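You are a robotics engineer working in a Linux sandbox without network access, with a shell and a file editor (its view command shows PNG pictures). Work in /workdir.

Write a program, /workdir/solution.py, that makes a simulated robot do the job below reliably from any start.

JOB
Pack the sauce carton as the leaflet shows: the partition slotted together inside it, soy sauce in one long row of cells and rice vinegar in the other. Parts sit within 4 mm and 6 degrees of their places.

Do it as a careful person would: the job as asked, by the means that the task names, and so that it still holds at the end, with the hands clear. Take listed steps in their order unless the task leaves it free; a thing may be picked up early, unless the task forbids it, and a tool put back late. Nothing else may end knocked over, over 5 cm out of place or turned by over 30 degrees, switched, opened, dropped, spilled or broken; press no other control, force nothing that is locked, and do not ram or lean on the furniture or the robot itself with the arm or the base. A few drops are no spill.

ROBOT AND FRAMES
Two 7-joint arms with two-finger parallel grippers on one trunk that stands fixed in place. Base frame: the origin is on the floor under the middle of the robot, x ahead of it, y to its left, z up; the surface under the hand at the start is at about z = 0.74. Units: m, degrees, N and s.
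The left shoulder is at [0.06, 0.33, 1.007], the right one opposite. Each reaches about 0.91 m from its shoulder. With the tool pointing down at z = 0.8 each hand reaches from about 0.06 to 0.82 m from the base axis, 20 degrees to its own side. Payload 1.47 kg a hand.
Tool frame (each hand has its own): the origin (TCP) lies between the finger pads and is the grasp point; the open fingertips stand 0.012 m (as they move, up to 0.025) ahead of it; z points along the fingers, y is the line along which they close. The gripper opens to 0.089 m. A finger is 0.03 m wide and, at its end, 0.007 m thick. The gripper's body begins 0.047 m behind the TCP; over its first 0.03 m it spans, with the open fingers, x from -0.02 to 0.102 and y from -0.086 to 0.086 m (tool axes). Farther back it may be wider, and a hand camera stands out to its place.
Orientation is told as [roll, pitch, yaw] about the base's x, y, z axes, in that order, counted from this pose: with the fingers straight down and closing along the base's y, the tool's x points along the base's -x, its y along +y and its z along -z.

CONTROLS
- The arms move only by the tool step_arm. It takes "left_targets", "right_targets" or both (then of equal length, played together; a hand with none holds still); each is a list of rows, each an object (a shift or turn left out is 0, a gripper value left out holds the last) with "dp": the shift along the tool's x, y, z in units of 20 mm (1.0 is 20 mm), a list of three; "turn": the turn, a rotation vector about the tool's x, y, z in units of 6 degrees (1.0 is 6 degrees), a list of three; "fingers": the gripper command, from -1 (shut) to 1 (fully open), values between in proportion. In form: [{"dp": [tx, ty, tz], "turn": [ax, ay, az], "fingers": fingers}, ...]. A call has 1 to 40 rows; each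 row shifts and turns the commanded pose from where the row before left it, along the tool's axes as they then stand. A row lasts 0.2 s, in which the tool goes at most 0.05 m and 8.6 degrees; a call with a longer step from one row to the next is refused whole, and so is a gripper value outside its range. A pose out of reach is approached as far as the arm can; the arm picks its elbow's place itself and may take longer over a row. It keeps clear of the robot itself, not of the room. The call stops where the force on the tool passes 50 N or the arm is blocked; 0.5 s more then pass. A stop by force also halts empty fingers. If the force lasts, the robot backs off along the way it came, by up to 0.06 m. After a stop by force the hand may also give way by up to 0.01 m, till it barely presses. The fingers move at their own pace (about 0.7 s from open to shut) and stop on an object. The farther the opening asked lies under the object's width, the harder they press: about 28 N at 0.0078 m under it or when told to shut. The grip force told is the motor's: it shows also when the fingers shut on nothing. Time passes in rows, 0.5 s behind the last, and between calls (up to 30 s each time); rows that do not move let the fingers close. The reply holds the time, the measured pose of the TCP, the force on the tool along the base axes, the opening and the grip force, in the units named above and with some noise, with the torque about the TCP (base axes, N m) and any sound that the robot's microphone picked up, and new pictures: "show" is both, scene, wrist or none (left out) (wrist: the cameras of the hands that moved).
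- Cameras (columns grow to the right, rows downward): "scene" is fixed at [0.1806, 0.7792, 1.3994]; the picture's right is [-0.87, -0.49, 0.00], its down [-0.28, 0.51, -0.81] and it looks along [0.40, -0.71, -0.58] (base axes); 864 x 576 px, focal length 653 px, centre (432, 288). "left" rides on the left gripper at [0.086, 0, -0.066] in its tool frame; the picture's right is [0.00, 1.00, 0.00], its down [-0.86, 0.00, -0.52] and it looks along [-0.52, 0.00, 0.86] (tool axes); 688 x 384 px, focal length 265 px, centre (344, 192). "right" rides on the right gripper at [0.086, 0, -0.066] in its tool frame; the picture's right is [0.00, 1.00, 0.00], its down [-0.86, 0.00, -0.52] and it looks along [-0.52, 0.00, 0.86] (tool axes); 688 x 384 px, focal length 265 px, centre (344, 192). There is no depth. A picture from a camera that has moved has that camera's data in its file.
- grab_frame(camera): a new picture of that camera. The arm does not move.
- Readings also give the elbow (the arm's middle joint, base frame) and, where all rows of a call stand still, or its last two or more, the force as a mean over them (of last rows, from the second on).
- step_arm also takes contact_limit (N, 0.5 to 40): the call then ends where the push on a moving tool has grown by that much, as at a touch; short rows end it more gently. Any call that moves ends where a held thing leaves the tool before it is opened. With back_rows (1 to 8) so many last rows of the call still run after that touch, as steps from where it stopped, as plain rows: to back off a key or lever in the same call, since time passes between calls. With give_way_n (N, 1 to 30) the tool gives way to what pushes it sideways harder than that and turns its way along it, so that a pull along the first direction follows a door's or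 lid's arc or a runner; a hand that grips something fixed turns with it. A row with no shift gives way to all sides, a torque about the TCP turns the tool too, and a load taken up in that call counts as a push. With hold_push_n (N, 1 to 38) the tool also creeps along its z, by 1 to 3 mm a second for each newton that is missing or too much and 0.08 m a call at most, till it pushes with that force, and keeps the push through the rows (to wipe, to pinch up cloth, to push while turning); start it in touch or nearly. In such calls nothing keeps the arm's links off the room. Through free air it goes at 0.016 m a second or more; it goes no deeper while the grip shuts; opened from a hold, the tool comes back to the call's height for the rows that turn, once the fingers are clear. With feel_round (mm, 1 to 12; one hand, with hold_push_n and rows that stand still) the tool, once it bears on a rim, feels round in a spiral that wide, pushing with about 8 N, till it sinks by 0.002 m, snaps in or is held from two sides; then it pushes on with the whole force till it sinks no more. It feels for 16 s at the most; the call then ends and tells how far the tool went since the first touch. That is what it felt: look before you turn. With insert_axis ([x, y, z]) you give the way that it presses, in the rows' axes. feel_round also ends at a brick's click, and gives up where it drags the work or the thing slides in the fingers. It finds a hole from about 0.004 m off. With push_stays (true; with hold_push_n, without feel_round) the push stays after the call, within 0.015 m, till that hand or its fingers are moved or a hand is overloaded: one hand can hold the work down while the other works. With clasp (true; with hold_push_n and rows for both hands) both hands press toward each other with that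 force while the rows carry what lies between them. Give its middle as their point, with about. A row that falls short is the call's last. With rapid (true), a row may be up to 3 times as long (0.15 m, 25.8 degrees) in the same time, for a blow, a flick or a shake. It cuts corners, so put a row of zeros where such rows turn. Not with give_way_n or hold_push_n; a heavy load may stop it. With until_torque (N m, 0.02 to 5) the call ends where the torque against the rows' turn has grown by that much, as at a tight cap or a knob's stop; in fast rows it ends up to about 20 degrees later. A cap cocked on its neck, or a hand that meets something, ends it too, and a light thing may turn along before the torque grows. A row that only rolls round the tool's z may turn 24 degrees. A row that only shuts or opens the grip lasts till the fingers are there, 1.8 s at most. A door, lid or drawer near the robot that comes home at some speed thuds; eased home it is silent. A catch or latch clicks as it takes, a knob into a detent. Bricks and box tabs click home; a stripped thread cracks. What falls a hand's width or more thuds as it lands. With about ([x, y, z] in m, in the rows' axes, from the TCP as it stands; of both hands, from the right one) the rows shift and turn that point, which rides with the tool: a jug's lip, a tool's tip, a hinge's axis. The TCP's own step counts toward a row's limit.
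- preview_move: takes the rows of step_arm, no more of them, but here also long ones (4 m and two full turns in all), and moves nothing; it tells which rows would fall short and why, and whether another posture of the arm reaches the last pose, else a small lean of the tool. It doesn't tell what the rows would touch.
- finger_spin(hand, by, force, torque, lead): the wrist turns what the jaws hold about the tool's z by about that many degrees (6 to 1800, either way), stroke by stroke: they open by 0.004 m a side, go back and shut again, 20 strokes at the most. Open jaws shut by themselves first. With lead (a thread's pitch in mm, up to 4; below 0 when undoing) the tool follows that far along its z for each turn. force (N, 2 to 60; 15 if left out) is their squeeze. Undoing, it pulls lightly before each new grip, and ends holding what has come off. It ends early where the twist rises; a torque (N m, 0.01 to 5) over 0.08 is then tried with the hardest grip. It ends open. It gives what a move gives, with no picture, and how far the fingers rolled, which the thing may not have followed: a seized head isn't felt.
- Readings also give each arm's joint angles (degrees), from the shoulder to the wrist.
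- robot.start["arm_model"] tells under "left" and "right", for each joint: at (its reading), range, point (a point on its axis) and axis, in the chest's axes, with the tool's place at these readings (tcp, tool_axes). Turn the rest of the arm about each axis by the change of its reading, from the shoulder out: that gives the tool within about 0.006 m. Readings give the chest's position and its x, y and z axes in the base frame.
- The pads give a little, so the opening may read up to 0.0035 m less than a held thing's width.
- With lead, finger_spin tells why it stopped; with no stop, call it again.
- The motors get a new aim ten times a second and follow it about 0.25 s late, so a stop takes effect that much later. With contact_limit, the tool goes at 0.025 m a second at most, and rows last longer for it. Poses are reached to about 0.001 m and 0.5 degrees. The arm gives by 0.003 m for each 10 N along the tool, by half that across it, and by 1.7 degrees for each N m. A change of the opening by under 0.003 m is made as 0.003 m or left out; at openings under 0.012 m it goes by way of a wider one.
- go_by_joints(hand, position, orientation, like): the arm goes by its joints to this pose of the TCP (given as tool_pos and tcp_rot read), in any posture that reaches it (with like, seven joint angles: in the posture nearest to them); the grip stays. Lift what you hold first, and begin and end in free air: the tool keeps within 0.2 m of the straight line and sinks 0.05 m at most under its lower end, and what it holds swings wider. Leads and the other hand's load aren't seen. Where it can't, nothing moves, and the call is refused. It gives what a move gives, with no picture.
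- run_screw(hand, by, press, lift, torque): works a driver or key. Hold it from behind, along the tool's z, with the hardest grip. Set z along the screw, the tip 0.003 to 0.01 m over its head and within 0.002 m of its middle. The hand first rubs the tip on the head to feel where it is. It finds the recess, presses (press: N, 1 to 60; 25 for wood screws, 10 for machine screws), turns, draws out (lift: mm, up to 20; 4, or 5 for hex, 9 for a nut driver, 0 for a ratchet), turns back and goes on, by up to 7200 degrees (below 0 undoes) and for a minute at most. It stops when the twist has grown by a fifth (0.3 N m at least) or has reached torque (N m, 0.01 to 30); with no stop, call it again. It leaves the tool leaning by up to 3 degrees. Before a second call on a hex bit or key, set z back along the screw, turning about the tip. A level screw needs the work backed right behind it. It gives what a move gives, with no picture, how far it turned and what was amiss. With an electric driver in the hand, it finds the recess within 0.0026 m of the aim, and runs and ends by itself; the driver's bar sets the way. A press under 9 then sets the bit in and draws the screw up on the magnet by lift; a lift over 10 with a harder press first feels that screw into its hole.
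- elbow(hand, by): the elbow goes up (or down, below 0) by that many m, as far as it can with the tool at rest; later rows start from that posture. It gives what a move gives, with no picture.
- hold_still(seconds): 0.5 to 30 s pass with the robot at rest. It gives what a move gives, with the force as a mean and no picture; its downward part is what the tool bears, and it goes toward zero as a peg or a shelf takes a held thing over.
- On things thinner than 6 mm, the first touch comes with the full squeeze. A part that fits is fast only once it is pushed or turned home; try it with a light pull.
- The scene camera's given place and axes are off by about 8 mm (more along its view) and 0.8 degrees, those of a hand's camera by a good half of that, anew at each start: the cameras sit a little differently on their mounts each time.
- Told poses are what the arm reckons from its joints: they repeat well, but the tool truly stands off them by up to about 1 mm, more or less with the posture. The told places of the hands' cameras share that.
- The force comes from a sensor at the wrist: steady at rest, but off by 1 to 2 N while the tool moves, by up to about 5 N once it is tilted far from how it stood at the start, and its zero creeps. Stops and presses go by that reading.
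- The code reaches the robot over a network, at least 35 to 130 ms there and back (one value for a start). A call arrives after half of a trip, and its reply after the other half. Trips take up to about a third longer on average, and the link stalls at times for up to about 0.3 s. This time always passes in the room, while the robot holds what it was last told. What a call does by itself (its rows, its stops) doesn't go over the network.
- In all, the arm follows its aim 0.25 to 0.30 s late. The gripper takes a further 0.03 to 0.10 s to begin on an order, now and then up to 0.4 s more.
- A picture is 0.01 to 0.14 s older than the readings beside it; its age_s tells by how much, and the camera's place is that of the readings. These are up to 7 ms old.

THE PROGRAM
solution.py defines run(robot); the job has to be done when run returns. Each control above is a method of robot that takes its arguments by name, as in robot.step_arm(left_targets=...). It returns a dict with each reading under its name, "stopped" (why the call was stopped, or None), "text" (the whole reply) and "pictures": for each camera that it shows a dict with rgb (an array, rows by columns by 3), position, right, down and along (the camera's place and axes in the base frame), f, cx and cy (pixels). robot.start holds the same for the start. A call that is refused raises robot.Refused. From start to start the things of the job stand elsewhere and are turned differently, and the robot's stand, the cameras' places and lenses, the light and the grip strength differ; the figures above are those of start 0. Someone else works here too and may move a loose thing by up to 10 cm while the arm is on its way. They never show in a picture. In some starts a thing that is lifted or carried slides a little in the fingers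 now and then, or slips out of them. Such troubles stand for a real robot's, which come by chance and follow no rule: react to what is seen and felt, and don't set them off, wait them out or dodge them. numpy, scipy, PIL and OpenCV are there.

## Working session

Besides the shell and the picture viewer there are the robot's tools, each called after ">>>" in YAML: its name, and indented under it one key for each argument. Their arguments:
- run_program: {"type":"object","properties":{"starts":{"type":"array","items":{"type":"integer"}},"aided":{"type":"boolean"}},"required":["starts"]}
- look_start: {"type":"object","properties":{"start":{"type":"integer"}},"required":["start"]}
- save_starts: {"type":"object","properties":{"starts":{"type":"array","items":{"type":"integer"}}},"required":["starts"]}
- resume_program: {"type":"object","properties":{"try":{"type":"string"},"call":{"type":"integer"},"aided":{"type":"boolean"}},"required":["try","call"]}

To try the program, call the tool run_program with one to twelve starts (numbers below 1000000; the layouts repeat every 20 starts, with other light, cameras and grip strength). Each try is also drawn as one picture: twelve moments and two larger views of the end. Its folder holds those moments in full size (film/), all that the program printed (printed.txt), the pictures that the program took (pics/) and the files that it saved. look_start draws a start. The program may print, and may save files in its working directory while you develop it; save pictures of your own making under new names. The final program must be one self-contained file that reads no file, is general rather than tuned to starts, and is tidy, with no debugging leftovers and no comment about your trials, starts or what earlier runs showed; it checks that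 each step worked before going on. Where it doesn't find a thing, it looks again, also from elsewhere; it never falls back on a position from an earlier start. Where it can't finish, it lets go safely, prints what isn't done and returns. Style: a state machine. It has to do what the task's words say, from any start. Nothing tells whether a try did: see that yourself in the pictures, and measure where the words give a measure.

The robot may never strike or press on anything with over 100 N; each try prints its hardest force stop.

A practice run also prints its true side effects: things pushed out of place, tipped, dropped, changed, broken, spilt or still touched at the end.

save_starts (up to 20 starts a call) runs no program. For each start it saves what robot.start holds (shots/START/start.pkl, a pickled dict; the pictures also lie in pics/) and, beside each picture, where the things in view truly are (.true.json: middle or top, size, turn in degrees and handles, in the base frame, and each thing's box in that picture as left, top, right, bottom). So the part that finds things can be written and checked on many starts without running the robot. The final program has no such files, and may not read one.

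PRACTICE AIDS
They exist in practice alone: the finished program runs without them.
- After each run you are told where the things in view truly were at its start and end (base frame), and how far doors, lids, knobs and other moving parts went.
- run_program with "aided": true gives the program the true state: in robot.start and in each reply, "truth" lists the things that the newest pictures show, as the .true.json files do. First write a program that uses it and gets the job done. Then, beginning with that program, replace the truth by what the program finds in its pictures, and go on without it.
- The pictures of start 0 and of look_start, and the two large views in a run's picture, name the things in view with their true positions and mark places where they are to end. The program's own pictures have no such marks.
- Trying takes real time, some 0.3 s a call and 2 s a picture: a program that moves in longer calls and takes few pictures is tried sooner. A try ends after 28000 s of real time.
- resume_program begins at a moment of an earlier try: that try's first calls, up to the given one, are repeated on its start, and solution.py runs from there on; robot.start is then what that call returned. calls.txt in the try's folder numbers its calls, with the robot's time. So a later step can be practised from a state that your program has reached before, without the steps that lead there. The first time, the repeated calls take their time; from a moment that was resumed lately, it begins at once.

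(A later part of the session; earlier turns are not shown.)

```bash
cd /workdir && cat dev/src/f_packer.py
```

```text
# ----------------------------------------------------------------------------------
# The state machine
# ----------------------------------------------------------------------------------
class State(Enum):
    SET_OUT = auto()        # both arms to their rest poses
    SURVEY = auto()         # look over the table; find the carton, the holder and the leaflet
    EXAMINE = auto()        # look closer, calibrate the cameras, take stock of the parts
    CHOOSE = auto()         # plan the next step of the leaflet
    PULL_CARTON = auto()    # slide the empty carton into reach
    PICK = auto()
    CARRY = auto()
    INSERT = auto()
    RELEASE = auto()
    CHECK = auto()          # see that the part is in its place
    RECOVER = auto()        # get clear after a setback
    INSPECT = auto()        # look over the full carton
    FINISH = auto()         # let go of anything held, and clear the hands
    DONE = auto()


# Rounds of table points to look at, each with the wrist's wind. A later round is made
# only while something is missing.
SURVEY_ROUNDS = [
    (180, {"right": [(0.45, -0.50), (0.79, -0.38), (0.62, -0.10), (0.44, -0.20)],
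           "left": [(0.45, 0.43), (0.70, 0.40), (0.77, 0.08), (0.46, 0.06)]}),
    (215, {"right": [(0.42, -0.28), (0.68, -0.60), (0.76, -0.12)], "left": [(0.44, 0.24), (0.74, 0.42), (0.64, -0.06)]}),
    (140, {"right": [(0.44, -0.58), (0.66, -0.30), (0.60, 0.06)], "left": [(0.46, 0.54), (0.68, 0.24), (0.46, 0.04)]}),
]
CARTON_VIEWS = [(75, 12, 0.27), (180, 20, 0.25), (285, 12, 0.27)]     # wind, pitch, distance
SPARE_VIEWS = [(120, 25, 0.29), (240, 25, 0.29), (180, 35, 0.31)]
HOLDER_VIEWS = [(180, 20, 0.27), (95, 15, 0.25)]
PLACE_TOLERANCE = 0.0035
TURN_TOLERANCE = 4.5
MAX_SETBACKS = 25


class Packer:
    def __init__(self, robot):
        self.robot = robot
        self.arms = [Arm(robot, "left"), Arm(robot, "right")]
        self.arm = self.arms[0]     # the one at work; the other one rests
        self.world = World()
        self.views = []
        self.rounds = 0             # of looking, since anything was last moved
        self.setbacks = 0
        self.job = None
        self.grip = None
        self.blocked = 0            # times that the held part has failed to go in
        self.faults = []

    def run(self):
        state = State.SET_OUT
        while state is not State.DONE:
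            try:
                state = getattr(self, state.name.lower())()
            except (Setback, self.robot.Refused) as setback:
                print(f"{state.name}: {setback}")
                self.setbacks += 1
                state = State.RECOVER if self.setbacks <= MAX_SETBACKS + 3 else State.FINISH

    # ---- Moving and looking --------------------------------------------------------
    def travel(self, arm, goal, opening=None):
        laden = self.grip and arm is self.job.arm
        balls = laden_balls(self.grip.part, self.grip.held) if laden else gripper_balls(max(arm.opening, opening or 0))
        path = route(self.world, arm, arm.aim, goal, balls, SLIDE_ROOM if laden else 0.0)
        if not path:
            raise Setback(f"the {arm.side} arm has no free way")
        arm.go(*path, opening=opening)
        arm.raise_elbow()

    def rest(self, arm):
        self.travel(arm, arm.rest_pose(arm.aim.pitch if self.grip and arm is self.job.arm else 0.0))

    def use(self, arm):
        if arm is not self.arm:
            self.rest(self.arm)
        self.arm = arm

    def look_at(self, arm, target, ways):
        """Pictures of the target, in those of the ways (wind, pitch, distance) that the arm can take."""
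        views = []
        for pose in filter(None, (viewpoint(self.world, arm, target, *way) for way in ways)):
            self.use(arm)
            self.travel(arm, pose, FULL_OPENING)
            views.append(arm.look())
        return views

    def free_arms(self):
        """The arms that hold nothing, the one at work first."""
        arms = [arm for arm in self.arms if not (self.grip and arm is self.job.arm)]
        return sorted(arms, key=lambda arm: arm is not self.arm)

    def hulls(self, *without):
        """What may hide things, the part in the hand included."""
        held = Part(self.grip.part.kind, self.job.arm.tool @ self.grip.held).hulls() if self.grip else []
        return self.world.without(*without).hulls() + held

    def refit_carton(self, views, window):
        """Place the carton anew; False if it is not within `window` mm of where it was."""
        fit = fit_outline(views, RIM, self.world.carton, self.hulls(), (window, window, window / 2))
        if fit.seen >= 12 and fit.support > 0.6:
            self.world.move_carton(fit.frame)
        return fit.seen < 12 or fit.support > 0.6

    def refit_holder(self, views, window):
        """Place the holder anew, and the strips in it along with it."""
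        world = self.world
        fit = fit_outline(views, HOLDER_TOP, world.holder, self.hulls(), (window, window, window / 2))
        if fit.seen >= 12 and fit.support > 0.4:
            for part in world.loose(*STRIP_LENGTH):
                part.frame = fit.frame @ world.holder.inverse() @ part.frame
            world.holder = fit.frame

    def check_bystanders(self, view):
        """A setback if the picture shows bare table where a loose bottle should stand."""
        for part in self.world.loose(*SAUCES):
            core = part.frame.to_world([[0, 0, z] for z in np.arange(0.02, 0.14, 0.01)])
            if (colour_at([view], "table", core, self.hulls(part)) or 0) > 0.6:
                raise Setback(f"a {NAMES[part.kind]} has moved")

    def needs(self, *kinds):
        """How many parts of these kinds are neither packed, nor held, nor found."""
        held = self.grip is not None and self.grip.part.kind in kinds
        return sum(seat.kind in kinds for seat in self.world.open_seats()) - len(self.world.loose(*kinds)) - held

    def strips_to_go(self):
        return any(seat.kind in STRIP_LENGTH for seat in self.world.open_seats())

    def look_again(self, missing):
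        if self.rounds < len(SURVEY_ROUNDS):
            return State.SURVEY
        self.faults.append(missing)
        return State.FINISH

    # ---- Finding the things --------------------------------------------------------
    def set_out(self):
        for arm in self.arms:
            arm.straighten()
        return State.SURVEY

    def survey(self):
        world = self.world
        if self.rounds == 0:
            self.views = []
        wind, points = SURVEY_ROUNDS[self.rounds]
        for arm in self.free_arms():
            for point in points[arm.side]:
                self.views += self.look_at(arm, at_height(point, TABLE), [(wind, 31, 0.47)])
        self.rounds += 1
        holder = find_box(self.views, HOLDER, HOLDER_TOP)
        if not holder and self.strips_to_go():
            return self.look_again("the strip holder was not found")
        world.holder = holder or world.holder
        contents = [world.carton.to_local(hull) for part in world.packed() for hull in part.hulls()]
        carton = find_box(self.views, CARTON, RIM, contents, world.holder)
        if not carton:
            return self.look_again("the carton was not found")
        world.move_carton(carton)
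        world.leaflet = find_leaflet(self.views) or world.leaflet
        return State.EXAMINE

    def examine(self):
        world, close = self.world, []
        for arm in self.free_arms():
            nearest_to_holder = arm is min(self.arms, key=lambda arm: gap(arm.shoulder, world.holder.p))
            views = []
            if not arm.calibrated or not close:
                views += self.look_at(arm, world.carton.p + CARTON[2] * UP, CARTON_VIEWS)
            if self.strips_to_go() and nearest_to_holder:
                views += self.look_at(arm, world.holder.p + STRIP_HEIGHT * UP, HOLDER_VIEWS)
            if not arm.calibrated:
                views += self.calibrate(arm, views)
            close += views
        if not self.refit_carton(close, 16):
            return self.look_again("the carton was not found")
        self.take_stock(self.views + close, close)
        return State.CARRY if self.grip else State.CHOOSE

    def calibrate(self, arm, close):
        """Calibrate a hand's camera; returns the pictures that it took in addition."""
        world, more = self.world, []
        for ways in ([], SPARE_VIEWS):
            more += self.look_at(arm, world.carton.p + CARTON[2] * UP, ways)
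            views = [view for view in self.views if view.side == arm.side] + close + more
            mount = calibrate(views, [(RIM, world.carton), (HOLDER_TOP, world.holder)], self.hulls())
            if mount:
                arm.mount, arm.calibrated = mount, True
                return more
        raise Setback(f"the {arm.side} camera does not see enough of the carton")

    def take_stock(self, views, close):
        world = self.world
        world.parts = world.packed()
        world.leaflet = find_leaflet(views) or world.leaflet
        world.bare = find_bare_table(views)
        for seat in world.open_seats():
            if seat.kind == world.open_seats()[0].kind and not self.grip:
                frame = sight(close, Part(seat.kind, seat.frame(world.carton)), self.hulls(), 3)
                world.parts += [Part(seat.kind, frame, seat)] if frame else []
        if self.strips_to_go():
            self.refit_holder(close, 16)
            fillings = [[sight_slot(close, holder, *slot) for slot in HOLDER_SLOTS]
                        for holder in (world.holder, world.holder @ upright(ORIGIN, 180))]
            world.parts += max(([part for part in filling if part] for filling in fillings), key=len)
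        hulls = self.hulls()
        for kind in SAUCES:
            found = [part for part in find_standing(views, kind, hulls)
                     if all(gap(part.frame.p, other.frame.p) > 0.02 for other in world.packed() if not other.is_strip)]
            world.parts += found[:self.needs(kind)]
        for kind in SAUCES:
            world.parts += find_lying(views, kind, self.hulls(), self.needs(kind)) if self.needs(kind) else []

    # ---- Choosing ------------------------------------------------------------------
    def choose(self):
        world = self.world
        if not world.open_seats():
            return State.INSPECT
        if self.needs(*NAMES) and self.rounds < len(SURVEY_ROUNDS) and self.rounds:
            return State.SURVEY
        if not world.packed() and not seats_in_reach(world, self.arms, world.carton, 0.006):
            return State.PULL_CARTON
        self.job = plan_packing(world, self.arms)
        if not self.job:
            kind = world.open_seats()[0].kind
            return self.look_again(f"the next {NAMES[kind]} " + ("is out of reach" if world.loose(kind) else "was not found"))
        return State.PICK

    def pull_carton(self):
        """Hook the shut fingers behind a wall and draw the carton along."""
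        plan = plan_pull(self.world, self.arms)
        if not plan:
            return self.look_again("the carton is out of reach")
        arm, pose, shift = plan
        self.use(arm)
        self.rounds = 0
        self.travel(arm, pose.shifted(LOOK_RISE * UP), 0.0)
        before = self.world.carton
        if not self.refit_carton([arm.look()], 8) or gap(before.p, self.world.carton.p) > 0.005:
            raise Setback("the carton has moved")
        if arm.go(pose, pose.shifted(shift), touch=8):
            raise Setback("the carton does not slide")
        back = pose.shifted(shift - 0.008 * unit(shift))
        arm.go(back, back.shifted(LOOK_RISE * UP), speed=0.08)
        return State.SURVEY

    # ---- Handling one part ---------------------------------------------------------
    def pick(self):
        job, world = self.job, self.world
        arm, part = job.arm, job.part
        self.use(arm)
        self.rounds = 0
        self.travel(arm, job.pick.shifted(LOOK_RISE * UP), jaw_width(part, job.held))
        view = arm.look()
        self.locate(part, view)
        self.check_bystanders(view)
        pick = min(hand_poses(arm, part, job.held, part.frame), key=lambda pose: abs(pose.yaw - job.pick.yaw))
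        if not is_free(world.without(part), arm, pick, 0.04, arm.opening, 0.0):
            raise Setback(f"the {NAMES[part.kind]} can't be taken as planned")
        arm.settle(pick.shifted(0.04 * UP))
        if arm.go(arm.corrected(pick), touch=6):
            raise Setback(f"the hand met something on its way down to the {NAMES[part.kind]}")
        arm.set_fingers(0.0)
        view = arm.look()
        if not self.is_holding(part):
            raise Setback(f"the fingers missed the {NAMES[part.kind]}")
        part.frame = pick.frame @ job.held
        off = arm.tool.p - pick.p
        hand = replace(pick, p=arm.tool.p - (off @ pick.frame.R[:, 1]) * pick.frame.R[:, 1], pitch=arm.pose.pitch)
        self.grip, self.blocked = Grip(part, hand.frame.inverse() @ part.frame, view), 0
        world.parts.remove(part)
        arm.go(arm.aim.shifted(LIFT * UP), speed=0.05)
        return State.CARRY

    def locate(self, part, view):
        """Place the part anew from the picture taken just over it."""
        if part.is_lying:
            time_to_roll = [view, self.arm.look()]
            found = [find_lying([view], part.kind, self.hulls(part), 1) for view in time_to_roll]
            middles = [parts[0].frame.to_world(0.07 * UP) for parts in found if parts] + [part.frame.to_world(0.07 * UP)]
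            frame = found[1][0].frame if len(middles) == 3 and np.ptp(middles, axis=0).max() < 0.02 else None
        else:
            if part.is_strip and box_distance(part.frame.p[None], self.world.holder, HOLDER)[0] < 0:
                self.refit_holder([view], 5)
            frame = sight([view], part, self.hulls(part), 10 if part.is_strip else 18)
        if not frame:
            raise Setback(f"the {NAMES[part.kind]} is not where it was")
        part.frame = frame

    def is_holding(self, part):
        width = CARD if part.is_strip else 2 * (BOTTLE_RADIUS if part.is_lying else CAP_RADIUS)
        return abs(self.job.arm.opening - width) < (0.0025 if part.is_strip else 0.005)

    def follow_part(self):
        """Take a picture and see how the part sits in the fingers. One that hangs badly
        is taken back to where it stood, to be gripped anew."""
        job, grip = self.job, self.grip
        view = job.arm.look()
        if not self.is_holding(grip.part):
            raise Setback(f"the {NAMES[grip.part.kind]} has slipped out")
        if not grip.part.is_lying and not (grip.follow(view) and abs(grip.tilt) < 4 and grip.slide < 0.02):
            self.turn_back()
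        return view

    def turn_back(self):
        if self.job.seat:
            self.job.seat, self.job.target, self.blocked = None, self.grip.part.frame, 0

    def placing(self):
        """The hand's pose that puts the held part in its place, as things stand now."""
        job, grip = self.job, self.grip
        if job.seat:
            job.target = job.seat.frame(self.world.carton)
        poses = placings(self.world, job.arm, grip.part, grip.held, job.target, job.seat)
        if not poses:
            raise Setback(f"the {NAMES[grip.part.kind]} can't be put in its place")
        if gap(job.arm.aim.p, poses[0].p) < 0.015:
            return min(poses, key=lambda pose: abs(pose.yaw - job.arm.aim.yaw))
        return poses[0]

    def carry(self):
        job, arm = self.job, self.job.arm
        self.use(arm)
        self.follow_part()
        seat, hover = job.seat, self.placing().shifted(hover_rise(job.part, job.seat) * UP)
        self.travel(arm, highest(arm, hover, hover.p[2] + SLIDE_ROOM))
        view = self.follow_part()
        if seat and not self.refit_carton([view], 6):
            self.rounds = 0
            self.setbacks += 1
            return State.SURVEY
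        return State.INSERT if job.seat is seat else State.CARRY

    def insert(self):
        """Lower the part until it touches. If that is too early, go up and aim anew."""
        job, grip, arm = self.job, self.grip, self.job.arm
        part, rise = grip.part, hover_rise(grip.part, job.seat)
        place = self.placing()
        if part.is_strip:
            place = place.shifted((0, 0.0015, -0.0015, 0.003, -0.003)[self.blocked] * heading(place.yaw))
        arm.settle(place.shifted((rise - 0.008) * UP))
        arm.go(arm.corrected(place.shifted(-(max(grip.slide, 0) + 0.004 + 0.01 * part.is_lying) * UP)),
               touch=2.5 if part.is_strip else 4.0)
        if arm.tool.p[2] - place.p[2] < self.gap_allowed():
            return State.RELEASE
        self.blocked += 1
        arm.go(arm.corrected(place.shifted(rise * UP)), speed=0.05)
        if self.blocked == (5 if part.is_strip else 2):
            self.blocked, grip.failures = 0, grip.failures + 1
            raise Setback(f"the {NAMES[part.kind]} does not go down into its place")
        return State.CARRY

    def gap_allowed(self):
        """How early the touch may come: a part may have slid down in the fingers, and
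        with a short strip it is the fingers that meet the long one."""
        if self.grip.part.kind == "short" and self.job.seat:
            return 0.048
        return 0.012 if self.grip.part.is_strip else 0.030

    def release(self):
        job, arm, part = self.job, self.job.arm, self.job.part
        if part.kind == "long" and job.seat:
            self.let_stand(arm, part)
        falls = part.kind == "short" and job.seat
        arm.set_fingers(0.016 if falls else jaw_width(part, job.held))
        self.grip = None
        part.frame = job.target
        self.world.parts.append(part)
        arm.go(highest(arm, arm.aim, arm.aim.p[2] + (0.04 if falls else LOOK_RISE)), speed=0.08)
        if falls:
            self.press_home(arm)
        return State.CHECK

    def let_stand(self, arm, part):
        """The long strip stands on its 4 mm edge and tips easily. Ease the fingers open
        round it, and shut them again for as long as it comes to rest against one."""
        standing = upright(at_height(arm.tool.p, TABLE + CARD), arm.pose.yaw)

        def offset():
            fit = fit_outline([arm.look()], STRIP_TOP["long"], standing, window=(0, 9, 0))
            return standing.to_local(fit.frame.p)[1] if fit.support > 0.5 else np.nan

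        held_at = offset()
        for attempt in range(14):
            for opening, seconds in ((0.007, 2.0), (0.0125, 1.5)):
                arm.set_fingers(opening)
                arm.wait(seconds)
            first = offset()
            if abs(first - held_at) < 0.0022 and abs(offset() - first) < 0.0004:
                return
            arm.set_fingers(0.0)
            if attempt % 2:
                down = arm.aim
                arm.go(down.shifted(0.004 * UP), speed=0.04)
                arm.go(down.shifted(-0.003 * UP), touch=2.5)
        raise Setback("the long strip does not stand by itself")

    def press_home(self, arm):
        """Press lightly on the crossing, and feel that the short strip is all the way down."""
        arm.set_fingers(0.0)
        above = arm.aim
        tips = moved_balls(above.frame, gripper_balls(0.0)[:12])
        flush = above.shifted((PARTITION_TOP - (tips[:, 2] - tips[:, 3]).min()) * UP)
        arm.go(flush.shifted(-0.003 * UP), touch=3.0)
        self.proud = arm.tool.p[2] - flush.p[2]
        arm.go(above, speed=0.08, opening=0.030)

    def check(self):
        job, arm, part = self.job, self.job.arm, self.job.part
        view = arm.look()
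        if job.seat and not self.refit_carton([view], 6):
            raise Setback("the carton has moved")
        frame = sight([view], part, self.hulls(part), 8)
        if not frame:
            raise Setback(f"the {NAMES[part.kind]} does not stand where it was put")
        part.frame = frame
        if job.seat:
            if self.is_seated(part, job.seat):
                part.seat = job.seat
            else:
                print(f"CHECK: the {NAMES[part.kind]} is off its place")
                self.setbacks += 1
                if part.kind == "short":
                    part.seat = job.seat
        self.check_bystanders(view)
        return State.CHOOSE

    def is_seated(self, part, seat):
        place = seat.frame(self.world.carton)
        turn = abs(wrap(part.frame.yaw - place.yaw, 180)) if part.is_strip else 0.0
        return gap(part.frame.p, place.p) < PLACE_TOLERANCE and turn < TURN_TOLERANCE

    # ---- Setbacks and the end ------------------------------------------------------
    def recover(self):
        arm = self.arm
        arm.wait(1.5)
        self.rounds = 0
        if self.grip and not self.is_holding(self.grip.part):
            self.grip = None
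        laden = self.grip and arm is self.job.arm
        if not laden and self.job and arm is self.job.arm and arm.read("grasp_force") > 10:
            arm.set_fingers(jaw_width(self.job.part, self.job.held))
        arm.go(highest(arm, arm.aim, 1.0), speed=0.08)
        arm.raise_elbow()
        if not self.grip:
            return State.SURVEY if self.setbacks <= MAX_SETBACKS else State.FINISH
        self.grip.failures += 1
        if self.grip.failures >= 2 or self.setbacks > MAX_SETBACKS:
            self.turn_back()
        return State.CARRY

    def inspect(self):
        world = self.world
        views = self.look_at(self.arm, world.carton.p + STRIP_HEIGHT * UP, [(180, 31, 0.27), (130, 25, 0.27), (230, 25, 0.27)])
        if not self.refit_carton(views, 6):
            raise Setback("the carton has moved")
        self.faults = []
        for part in world.packed():
            frame = sight(views, part, self.hulls(part), 6) or (part.is_strip and part.frame)
            if not frame or not self.is_seated(Part(part.kind, frame), part.seat):
                self.faults.append(f"a {NAMES[part.kind]} is not seen in its place")
        return State.FINISH

    def finish(self):
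        for step in (self.let_go, *(lambda arm=arm: self.rest(arm) for arm in self.arms)):
            try:
                step()
            except (Setback, self.robot.Refused) as setback:
                print(f"FINISH: {setback}")
        left = [NAMES[seat.kind] for seat in self.world.open_seats()]
        self.faults += [f"{left.count(name)} x {name} not packed" for name in NAMES.values() if name in left]
        print("Not done: " + "; ".join(self.faults) if self.faults else "The carton is packed.")
        return State.DONE

    def let_go(self):
        """Set down what is still held, straight below, and open the fingers."""
        if self.grip:
            arm, grip, self.grip = self.job.arm, self.grip, None
            arm.go(arm.aim.shifted((TABLE - (arm.tool @ grip.held).p[2]) * UP), touch=3.0)
            arm.set_fingers(jaw_width(grip.part, grip.held))
            arm.go(highest(arm, arm.aim, 1.0), speed=0.08)


def run(robot):
    Packer(robot).run()
```

```bash
cd /workdir && cat dev/src/d_view.py dev/src/d_vsearch.py
```

```text
# ----------------------------------------------------------------------------------
# Pictures
# ----------------------------------------------------------------------------------
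def ramp(values, zero, one):
    return np.clip((values - zero) / (one - zero), 0, 1)


def pick_pixels(image, pixels, outside=0.0):
    """The image's values at these (column, row) places, of any array shape."""
    flat = pixels.reshape(-1, 2)
    values = ndimage.map_coordinates(image, flat[:, ::-1].T, order=1, cval=outside)
    return values.reshape(pixels.shape[:-1])


def cut(hull, levels):
    """Points that span the piece of a convex hull that lies over a plane, given how
    far over it each of its points is."""
    over = levels > 0
    shares = levels[over, None] / (levels[over, None] - levels[~over])
    crossings = hull[over, None] + shares[..., None] * (hull[~over] - hull[over, None])
    return np.vstack([hull[over], crossings.reshape(-1, 3)])


def told_camera(picture):
    axes = np.column_stack([picture["right"], picture["down"], picture["along"]])
    return Frame(np.array(picture["position"], float), Rotation.from_matrix(axes).as_matrix())


class View:
    """A picture of a hand's camera; `mount` is the camera's frame in the tool frame."""

    def __init__(self, picture, tool, opening, mount, side):
        self.rgb, self.tool, self.opening, self.mount, self.side = picture["rgb"], tool, opening, mount, side
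        self.focal, self.centre = picture["f"], np.array([picture["cx"], picture["cy"]]) - 0.5

    @property
    def camera(self):
        return self.tool @ self.mount

    def project(self, points):
        local = self.camera.to_local(points)
        return self.centre + self.focal * local[..., :2] / np.maximum(local[..., 2:], 0.01)

    @cached_property
    def cues(self):
        """Per pixel: brightness in three senses, and how well it fits each known colour."""
        rgb = self.rgb.astype(np.float32) / 255
        hue, saturation, value = cv2.split(cv2.cvtColor(cv2.GaussianBlur(rgb, (0, 0), 0.8), cv2.COLOR_RGB2HSV))
        hue = wrap(hue - 90) + 90
        lit = ramp(value, 0.08, 0.14)
        table = ramp(hue, 75, 100) * ramp(hue, 210, 190) * ramp(saturation, 0.08, 0.14) * lit
        return {
            "grey": rgb.mean(axis=2),
            "tan": rgb[..., 0],
            "warm": rgb[..., 0] - 0.8 * rgb[..., 2],
            "table": table,
            "card": ramp(hue, 12, 20) * ramp(hue, 52, 44) * ramp(saturation, 0.15, 0.24)
                    * ramp(saturation, 0.72, 0.60) * lit,
            "soy": ramp(np.abs(hue), 22, 14) * ramp(saturation, 0.28, 0.40) * lit,
            "vinegar": ramp(np.abs(hue - 51), 17, 11) * ramp(saturation + 0.02 * np.minimum(hue - 48, 4), 0.40, 0.50) * lit,
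            "paper": ramp(saturation, 0.22, 0.14) * ramp(value, 0.25, 0.35),
        }

    @cached_property
    def log_colour(self):
        return np.log(cv2.GaussianBlur(self.rgb.astype(np.float32), (0, 0), 1.0) + 12)

    def free_sight(self, hulls=(), height=TABLE):
        """1 where a point at this height is hidden neither by the gripper nor by one of
        the hulls (the corners of convex things), else 0."""
        mask = np.ones(self.rgb.shape[:2], np.float32)
        for *centre, radius in moved_balls(self.tool, gripper_balls(self.opening)):
            depth = self.camera.to_local(centre)[2]
            if depth > 1.5 * radius:
                pixel = self.project(np.array(centre)).astype(int)
                cv2.circle(mask, tuple(pixel), int(1.3 * self.focal * radius / depth), 0, -1)
        for hull in hulls:
            hull = cut(hull, hull[:, 2] - height - 0.003)
            hull = cut(hull, self.camera.to_local(hull)[:, 2] - 0.02)
            if len(hull):
                cv2.fillConvexPoly(mask, cv2.convexHull(self.project(hull).astype(np.int32)), 0)
        return cv2.erode(mask, np.ones((7, 7)), borderType=cv2.BORDER_CONSTANT, borderValue=0)


# ----------------------------------------------------------------------------------
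# Fitting the outline of a known shape to pictures
# ----------------------------------------------------------------------------------
@dataclass(frozen=True, eq=False)
class Outline:
    """Short pieces of line on a thing, in its own frame, anticlockwise from above.

    With a width, each is the middle of a band that is brighter in `cue` than what lies
    beside it (or, if `rough`, more patterned); without, an edge that is brighter inside.
    """
    points: np.ndarray
    steps: np.ndarray
    cue: str
    width: float = 0.0
    rough: bool = False


def outline_through(corners, spacing, closed=True, **looks):
    corners = np.array(corners, float)
    points, steps = [], []
    for a, b in list(zip(corners, np.roll(corners, -1, axis=0)))[:None if closed else -1]:
        count = max(1, round(np.linalg.norm(b - a) / spacing))
        points += [a + (k + 0.5) / count * (b - a) for k in range(count)]
        steps += [(b - a) / count] * count
    return Outline(np.array(points), np.array(steps), **looks)


def rectangle(length, width, z):
    return [(x * length / 2, y * width / 2, z) for x, y in ((1, 1), (-1, 1), (-1, -1), (1, -1))]


RIM = outline_through(rectangle(*CARTON[:2] - CARD, CARTON[2]), 0.009, cue="tan", width=CARD)
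HOLDER_TOP = outline_through(rectangle(*HOLDER), 0.012, cue="warm")
CAP_TOP = outline_through([CAP_RADIUS * heading(a) + BOTTLE_HEIGHT * UP for a in range(0, 360, 15)], 1, cue="warm")
LEAFLET_EDGE = outline_through([(x * LEAFLET[0] / 2, up * LEAFLET[1], up * LEAFLET[2])
                                for x, up in ((1, 1), (-1, 1), (-1, 0), (1, 0))], 0.02, cue="grey")
STRIP_TOP = {kind: outline_through([(x * length / 2, 0, STRIP_HEIGHT) for x in (-1, 1)], 0.011, closed=False,
                                   cue="tan", width=0.9 * CARD, rough=True)
             for kind, length in STRIP_LENGTH.items()}


class Scan:
    """How well one picture shows the outline at each sideways offset from where a
    frame puts it: one row of `response` for each visible piece."""

    STEP = 0.5

    def __init__(self, view, outline, frame, sight, reach):
        points, steps = frame.to_world(outline.points), outline.steps @ frame.R.T
        pixels = view.project(points)
        along = view.project(points + steps / 2) - view.project(points - steps / 2)
        seen = (pick_pixels(sight, pixels) > 0.5) & (view.camera.to_local(points)[:, 2] > 0.03)
        self.view, self.points, self.pixels = view, outline.points[seen], pixels[seen]
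        self.normals = unit(along[seen]) @ np.array([[0.0, 1.0], [-1.0, 0.0]])
        outer = points[seen] + outline.width / 2 * unit(np.cross(steps[seen], UP))
        half = np.abs(self.across(view.project(outer) - self.pixels))[:, None]
        self.offsets = np.arange(-reach, reach + 0.1, self.STEP)
        spread = np.linspace(-0.45, 0.45, 13 if outline.rough else 5)[:, None] * along[seen, None]

        def profile(offsets):
            places = self.pixels[:, None, None] + spread[:, None] + offsets[..., None, None] * self.normals[:, None, None]
            values = pick_pixels(view.cues[outline.cue], places)
            return np.abs(np.diff(values, axis=2)).mean(axis=2) if outline.rough else values.mean(axis=2)

        def fall(offsets):
            return np.maximum(profile(offsets - 0.8) - profile(offsets + 0.8), 0)

        def rise(offsets):
            return np.maximum(profile(offsets + 0.8) - profile(offsets - 0.8), 0)

        if outline.rough:
            inside = sum(profile(self.offsets + k * half) for k in (-0.6, 0, 0.6)) / 3
            beside = np.maximum(*(profile(self.offsets + k * (1.5 * half + 1)) for k in (-1, 1)))
            strength = np.maximum(inside - beside, 0)
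        elif outline.width:
            strength = np.sqrt(rise(self.offsets - half) * fall(self.offsets + half))
        else:
            strength = fall(self.offsets + half)
        self.response = strength / (0.06 * np.median(view.cues["grey"][::8, ::8]))

    def across(self, shifts):
        return (shifts * self.normals).sum(axis=-1)

    def offsets_at(self, frame):
        return self.across(self.view.project(frame.to_world(self.points)) - self.pixels)

    def peaks(self):
        """The best offset of each piece, and a weight that is 0 where nothing shows."""
        rows = np.arange(len(self.response))
        best = np.clip(self.response.argmax(axis=1), 1, len(self.offsets) - 2)
        left, top, right = (self.response[rows, best + k] for k in (-1, 0, 1))
        shift = (right - left) / np.maximum(2 * (2 * top - left - right), 1e-9)
        weights = ramp(top, 0.4, 1.2) * (top >= np.maximum(left, right))
        return self.offsets[best] + self.STEP * np.clip(shift, -1, 1), weights


def nudged(frame, change):
    """An upright frame moved by (x, y) in mm along its own axes, and turned by degrees."""
    return frame @ upright([change[0] / 1000, change[1] / 1000, 0], change[2])


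@dataclass
class Fit:
    frame: Frame
    seen: int           # pieces of the outline in sight
    support: float      # the share of them that the pictures bear out
    doubt: np.ndarray   # how loosely that fixes x, y (mm) and yaw (degrees)


def fit_outline(views, outline, frame, hulls=(), window=(6, 6, 3)):
    """Place an upright thing near `frame`, within the window (mm, mm, degrees)."""
    height = frame.to_world(outline.points)[:, 2].min()
    sights = [view.free_sight(hulls, height) for view in views]
    window = np.array(window, float)

    def scans(reach):
        found = [Scan(view, outline, frame, sight, reach) for view, sight in zip(views, sights)]
        return [scan for scan in found if len(scan.points)]

    def slopes(scan):
        return np.column_stack([scan.offsets_at(nudged(frame, step)) for step in np.eye(3)])

    near = scans(0.0)
    if not near:
        return Fit(frame, 0, 0.0, np.full(3, np.inf))
    gains = np.vstack([slopes(scan) for scan in near])
    counts = np.clip(np.ceil(window * np.abs(gains).max(axis=0) / 1.5), 0, 9 if window.all() else 25).astype(int)
    tried = np.array(list(itertools.product(*(np.arange(-n, n + 1) * w / max(n, 1) for n, w in zip(counts, window)))))
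    reach = min(np.ceil(np.abs(gains @ tried.T).max()) + 1, 45)
    response = np.tanh(np.vstack([scan.response for scan in scans(reach)]) / 1.5)
    response = ndimage.maximum_filter1d(response, 3, axis=1)
    columns = np.clip(np.rint((gains @ tried.T + reach) / Scan.STEP), 0, response.shape[1] - 1).astype(int)
    scores = np.take_along_axis(response, columns, axis=1).mean(axis=0)
    frame = nudged(frame, tried[np.argmax(scores - 0.02 * np.linalg.norm(tried / np.maximum(window, 1e-3), axis=1))])

    for reach in (3.5, 2.0):
        near = scans(reach)
        if not near:
            return Fit(frame, 0, 0.0, np.full(3, np.inf))
        gains = np.vstack([slopes(scan) for scan in near])
        offsets, weights = np.hstack([scan.peaks() for scan in near])
        change, trust = np.zeros(3), weights
        for scale in (2.0, 1.0, 0.6, 0.4):
            trust = weights / (1 + ((offsets - gains @ change) / scale) ** 2)
            information = gains.T @ (trust[:, None] * gains) + np.diag(1 / np.maximum(window, 1e-3) ** 2)
            change = np.linalg.solve(information, gains.T @ (trust * offsets))
        frame = nudged(frame, change)
    support = np.mean(weights * (np.abs(offsets - gains @ change) < 1.0))
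    return Fit(frame, len(offsets), support, np.sqrt(np.diag(np.linalg.inv(information))))


def calibrate(views, things, hulls):
    """The true mount of a camera, from its views of things (pairs of an outline and a
    rough frame) in several poses; None if these don't show enough."""
    told = views[0].mount

    def unpack(values):
        mount = told @ Frame(values[:3] / 1000, Rotation.from_rotvec(values[3:6], degrees=True).as_matrix())
        for view in views:
            view.mount = mount
        return [nudged(frame, change) for (_, frame), change in zip(things, values[6:].reshape(-1, 3))]

    def mark(index, view, frame, reach):
        outline = things[index][0]
        scan = Scan(view, outline, frame, view.free_sight(hulls, TABLE + outline.points[0, 2]), reach)
        return index, scan, *scan.peaks()

    def misfit(values):
        frames = unpack(values)
        rows = [weights * (scan.offsets_at(frames[index]) - offsets) for index, scan, offsets, weights in marks]
        return np.concatenate(rows + [0.3 * values[:6] / [5, 5, 5, 0.5, 0.5, 0.5]])

    fits = [(index, view, fit_outline([view], outline, frame, hulls, (16, 16, 3)))
            for (index, (outline, frame)), view in itertools.product(enumerate(things), views)]
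    marks = [mark(index, view, fit.frame, 4) for index, view, fit in fits if fit.seen >= 25 and fit.support > 0.4]
    if sum(index == 0 for index, *_ in marks) < 3:
        return None
    values = np.zeros(6 + 3 * len(things))
    for reach in (3, 2):
        values = least_squares(misfit, values, loss="soft_l1", f_scale=0.3).x
        frames = unpack(values)
        marks = [mark(index, scan.view, frames[index], reach) for index, scan, *_ in marks]
    unpack(least_squares(misfit, values, loss="cauchy", f_scale=0.3).x)
    return views[0].mount


# ----------------------------------------------------------------------------------
# Searching the table
# ----------------------------------------------------------------------------------
MAP_STEP = 0.004
MAP = np.stack(np.meshgrid(np.arange(0.1, 1.12, MAP_STEP), np.arange(-0.84, 0.76, MAP_STEP), indexing="ij"), axis=-1)


def patch(x0, x1, y0, y1):
    """Points that fill a rectangle."""
    return np.array(list(itertools.product(*(np.linspace(a, b, int((b - a) / 0.004) + 1) for a, b in ((x0, x1), (y0, y1))))))


def border(length, width, out):
    return outline_through(rectangle(length + 2 * out, width + 2 * out, 0), 0.004, cue="").points[:, :2]


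def ring(radius):
    return np.array([radius * heading(a)[:2] for a in range(0, 360, 20)])


def box_pattern(size):
    inside = patch(-size[0] / 2 + CARD, size[0] / 2 - CARD, -size[1] / 2 + CARD, size[1] / 2 - CARD)
    return [("card", size[2], 1.0, inside), ("table", size[2], -2.0, inside), ("table", size[2], 1.0, border(*size[:2], 0.008))]


def leaflet_pattern():
    half, layers = LEAFLET[0] / 2, []
    for share in (0.04, 0.3, 0.6):
        y, z = share * LEAFLET[1:]
        beside = np.vstack([patch(side * half + side * 0.02 - 0.01, side * half + side * 0.02 + 0.01, y, y) for side in (1, -1)])
        layers += [("paper", z, 1.0, patch(-half, half, y, y)), ("table", z, -1.0, patch(-half, half, y, y)),
                   ("table", z, 0.5, beside)]
    return layers + [("table", 0.0, 1.0, patch(-half, half, -0.02, -0.01))]


def bottle_pattern(kind):
    return [(kind, BOTTLE_HEIGHT, 1.0, np.vstack([ring(0.004), ring(0.009)])), (kind, BOTTLE_HEIGHT, -1.0, ring(0.022)),
            (kind, 0.132, 0.3, ring(0.005)), (kind, 0.114, 0.3, ring(0.005)),
            ("table", 0.0, 0.5, ring(0.040)), ("table", 0.03, -0.7, ring(0.012))]


def lying_pattern(kind):
    cap, body = patch(0.112, 0.148, -0.007, 0.007), patch(0.006, 0.095, -0.016, 0.016)
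    around = np.vstack([border(0.150, 2 * BOTTLE_RADIUS, 0.012) + [0.075, 0], patch(0.120, 0.148, 0.022, 0.022),
                        patch(0.120, 0.148, -0.022, -0.022)])
    return [(kind, 0.030, 1.0, cap), (kind, 0.030, -1.5, around), (kind, 0.040, 0.4, patch(0.012, 0.060, -0.012, 0.012)),
            ("table", BOTTLE_RADIUS, -1.5, body), ("table", BOTTLE_RADIUS, 1.0, around)]


def plan_view(views, cue, height, hulls):
    """A map of the cue at this height over the table. The table counts as seen through
    a place if any picture sees it there; other cues are averaged."""
    points = np.dstack([MAP, np.full(MAP.shape[:2], TABLE + height)])
    values, weights = [], []
    for view in views:
        pixels = view.project(points).astype(np.float32)
        steep = unit(view.camera.p - points)[..., 2]
        weights.append(cv2.remap(view.free_sight(hulls, TABLE + height), pixels, None, cv2.INTER_LINEAR) * ramp(steep, 0.3, 0.8))
        values.append(cv2.remap(view.cues[cue], pixels, None, cv2.INTER_LINEAR))
    if cue == "table":
        return np.max(np.multiply(values, np.greater(weights, 0.1)), axis=0).astype(np.float32)
    return (np.multiply(values, weights).sum(axis=0) / (np.sum(weights, axis=0) + 0.15)).astype(np.float32)


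def search(views, pattern, yaws, count, apart, hulls=()):
    """The frames, with their scores and best first, at which a pattern fits the views.
    Each layer of a pattern is a cue, a height, a weight and the points to try it at."""
    maps = {layer[:2]: None for layer in pattern}
    maps = {key: plan_view(views, *key, hulls) for key in maps}
    scores = np.zeros((len(yaws), *MAP.shape[:2]), np.float32)
    for (index, yaw), (cue, height, weight, points) in itertools.product(enumerate(yaws), pattern):
        cells = np.rint(points @ turned(yaw)[:2, :2].T / MAP_STEP).astype(int)
        reach = np.abs(cells).max()
        kernel = np.zeros((2 * reach + 1, 2 * reach + 1), np.float32)
        np.add.at(kernel, tuple((cells + reach).T), weight / len(cells))
        scores[index] += cv2.filter2D(maps[cue, height], -1, kernel, borderType=cv2.BORDER_CONSTANT)
    best, found = scores.max(axis=0), []
    for _ in range(count):
        cell = np.unravel_index(best.argmax(), best.shape)
        found.append((upright(at_height(MAP[cell], TABLE), yaws[scores[:, cell[0], cell[1]].argmax()]), best[cell]))
        best[np.linalg.norm(MAP - MAP[cell], axis=-1) < apart] = -9
    return found


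def clearest_fit(views, outline, frame, hulls, window):
    """The fit to the one picture that bears out the most of the outline."""
    return max((fit_outline([view], outline, frame, hulls, window) for view in views),
               key=lambda fit: fit.seen * fit.support ** 2)


def find_box(views, size, outline, contents=(), other=None):
    """The holder or the carton, or None. The hulls of its contents are in its own frame;
    `other` is the frame of a box that is not to be taken for it."""
    for frame, score in search(views, box_pattern(size), range(0, 180, 4), 5, 0.08):
        if other and gap(frame.p, other.p) < 0.14:
            continue
        for flipped in (frame, frame @ upright(ORIGIN, 180)):
            fit = clearest_fit(views, outline, flipped, [flipped.to_world(hull) for hull in contents], (14, 14, 5))
            if score + fit.support > 2.1 and fit.seen >= 20:
                return fit.frame
    return None


def find_leaflet(views):
    frame, score = search(views, leaflet_pattern(), range(-180, 0, 4), 1, 0.1)[0]
    if score < 2.5:
        return None
    fit = fit_outline(views, LEAFLET_EDGE, frame, window=(12, 12, 4))
    return fit.frame if fit.support > 0.3 else frame


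def colour_at(views, cue, points, hulls):
    """How much of this colour the points show, in the pictures that have them in sight."""
    shares = [pick_pixels(view.cues[cue], view.project(points)).mean() for view in views
              if pick_pixels(view.free_sight(hulls, points[:, 2].min()), view.project(points)).mean() > 0.6]
    return float(np.median(shares)) if shares else None


def sight(views, part, hulls, window, support=0.45):
    """The frame of a standing part, if the pictures show it within `window` mm of where
    it is thought to be; else None. A strip's shift along itself is left as it is."""
    if part.is_strip:
        fit = fit_outline(views, STRIP_TOP[part.kind], part.frame, hulls, (0, window, window))
        return fit.frame if fit.support > 0.6 and fit.seen >= 4 else None
    fit = fit_outline(views, CAP_TOP, part.frame, hulls, (window, window, 0))
    top = fit.frame.to_world([[*point, BOTTLE_HEIGHT] for point in ring(0.006)])
    return fit.frame if fit.support > support and fit.seen >= 8 and (colour_at(views, part.kind, top, hulls) or 0) > 0.5 else None


def sight_slot(views, holder, kind, slot):
    """The strip in this slot of the holder, or None."""
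    part = Part(kind, holder @ upright(slot))
    return part if any(sight([view], part, (), 3) for view in views) else None


def find_standing(views, kind, hulls):
    """The bottles of a kind that stand; the weaker a find, the clearer its cap must show."""
    frames = [sight(views, Part(kind, frame), hulls, 10, max(0.45, 2.0 - score))
              for frame, score in search(views, bottle_pattern(kind), [0], 12, 0.04) if score > 1.0]
    return [Part(kind, frame) for frame in frames if frame]


def find_lying(views, kind, hulls, count):
    return [Part(kind, Frame(frame.p + BOTTLE_RADIUS * UP, turned(frame.yaw, 90)))
            for frame, score in search(views, lying_pattern(kind), range(0, 360, 6), count, 0.05, hulls) if score > 1.6]


def find_bare_table(views):
    """Points of the table that are bare, and not near its edge."""
    bare = cv2.erode(plan_view(views, "table", 0.0, ()), np.ones((23, 23))) > 0.3
    return [at_height(point, TABLE) for point in MAP[::8, ::8][bare[::8, ::8]]]
```

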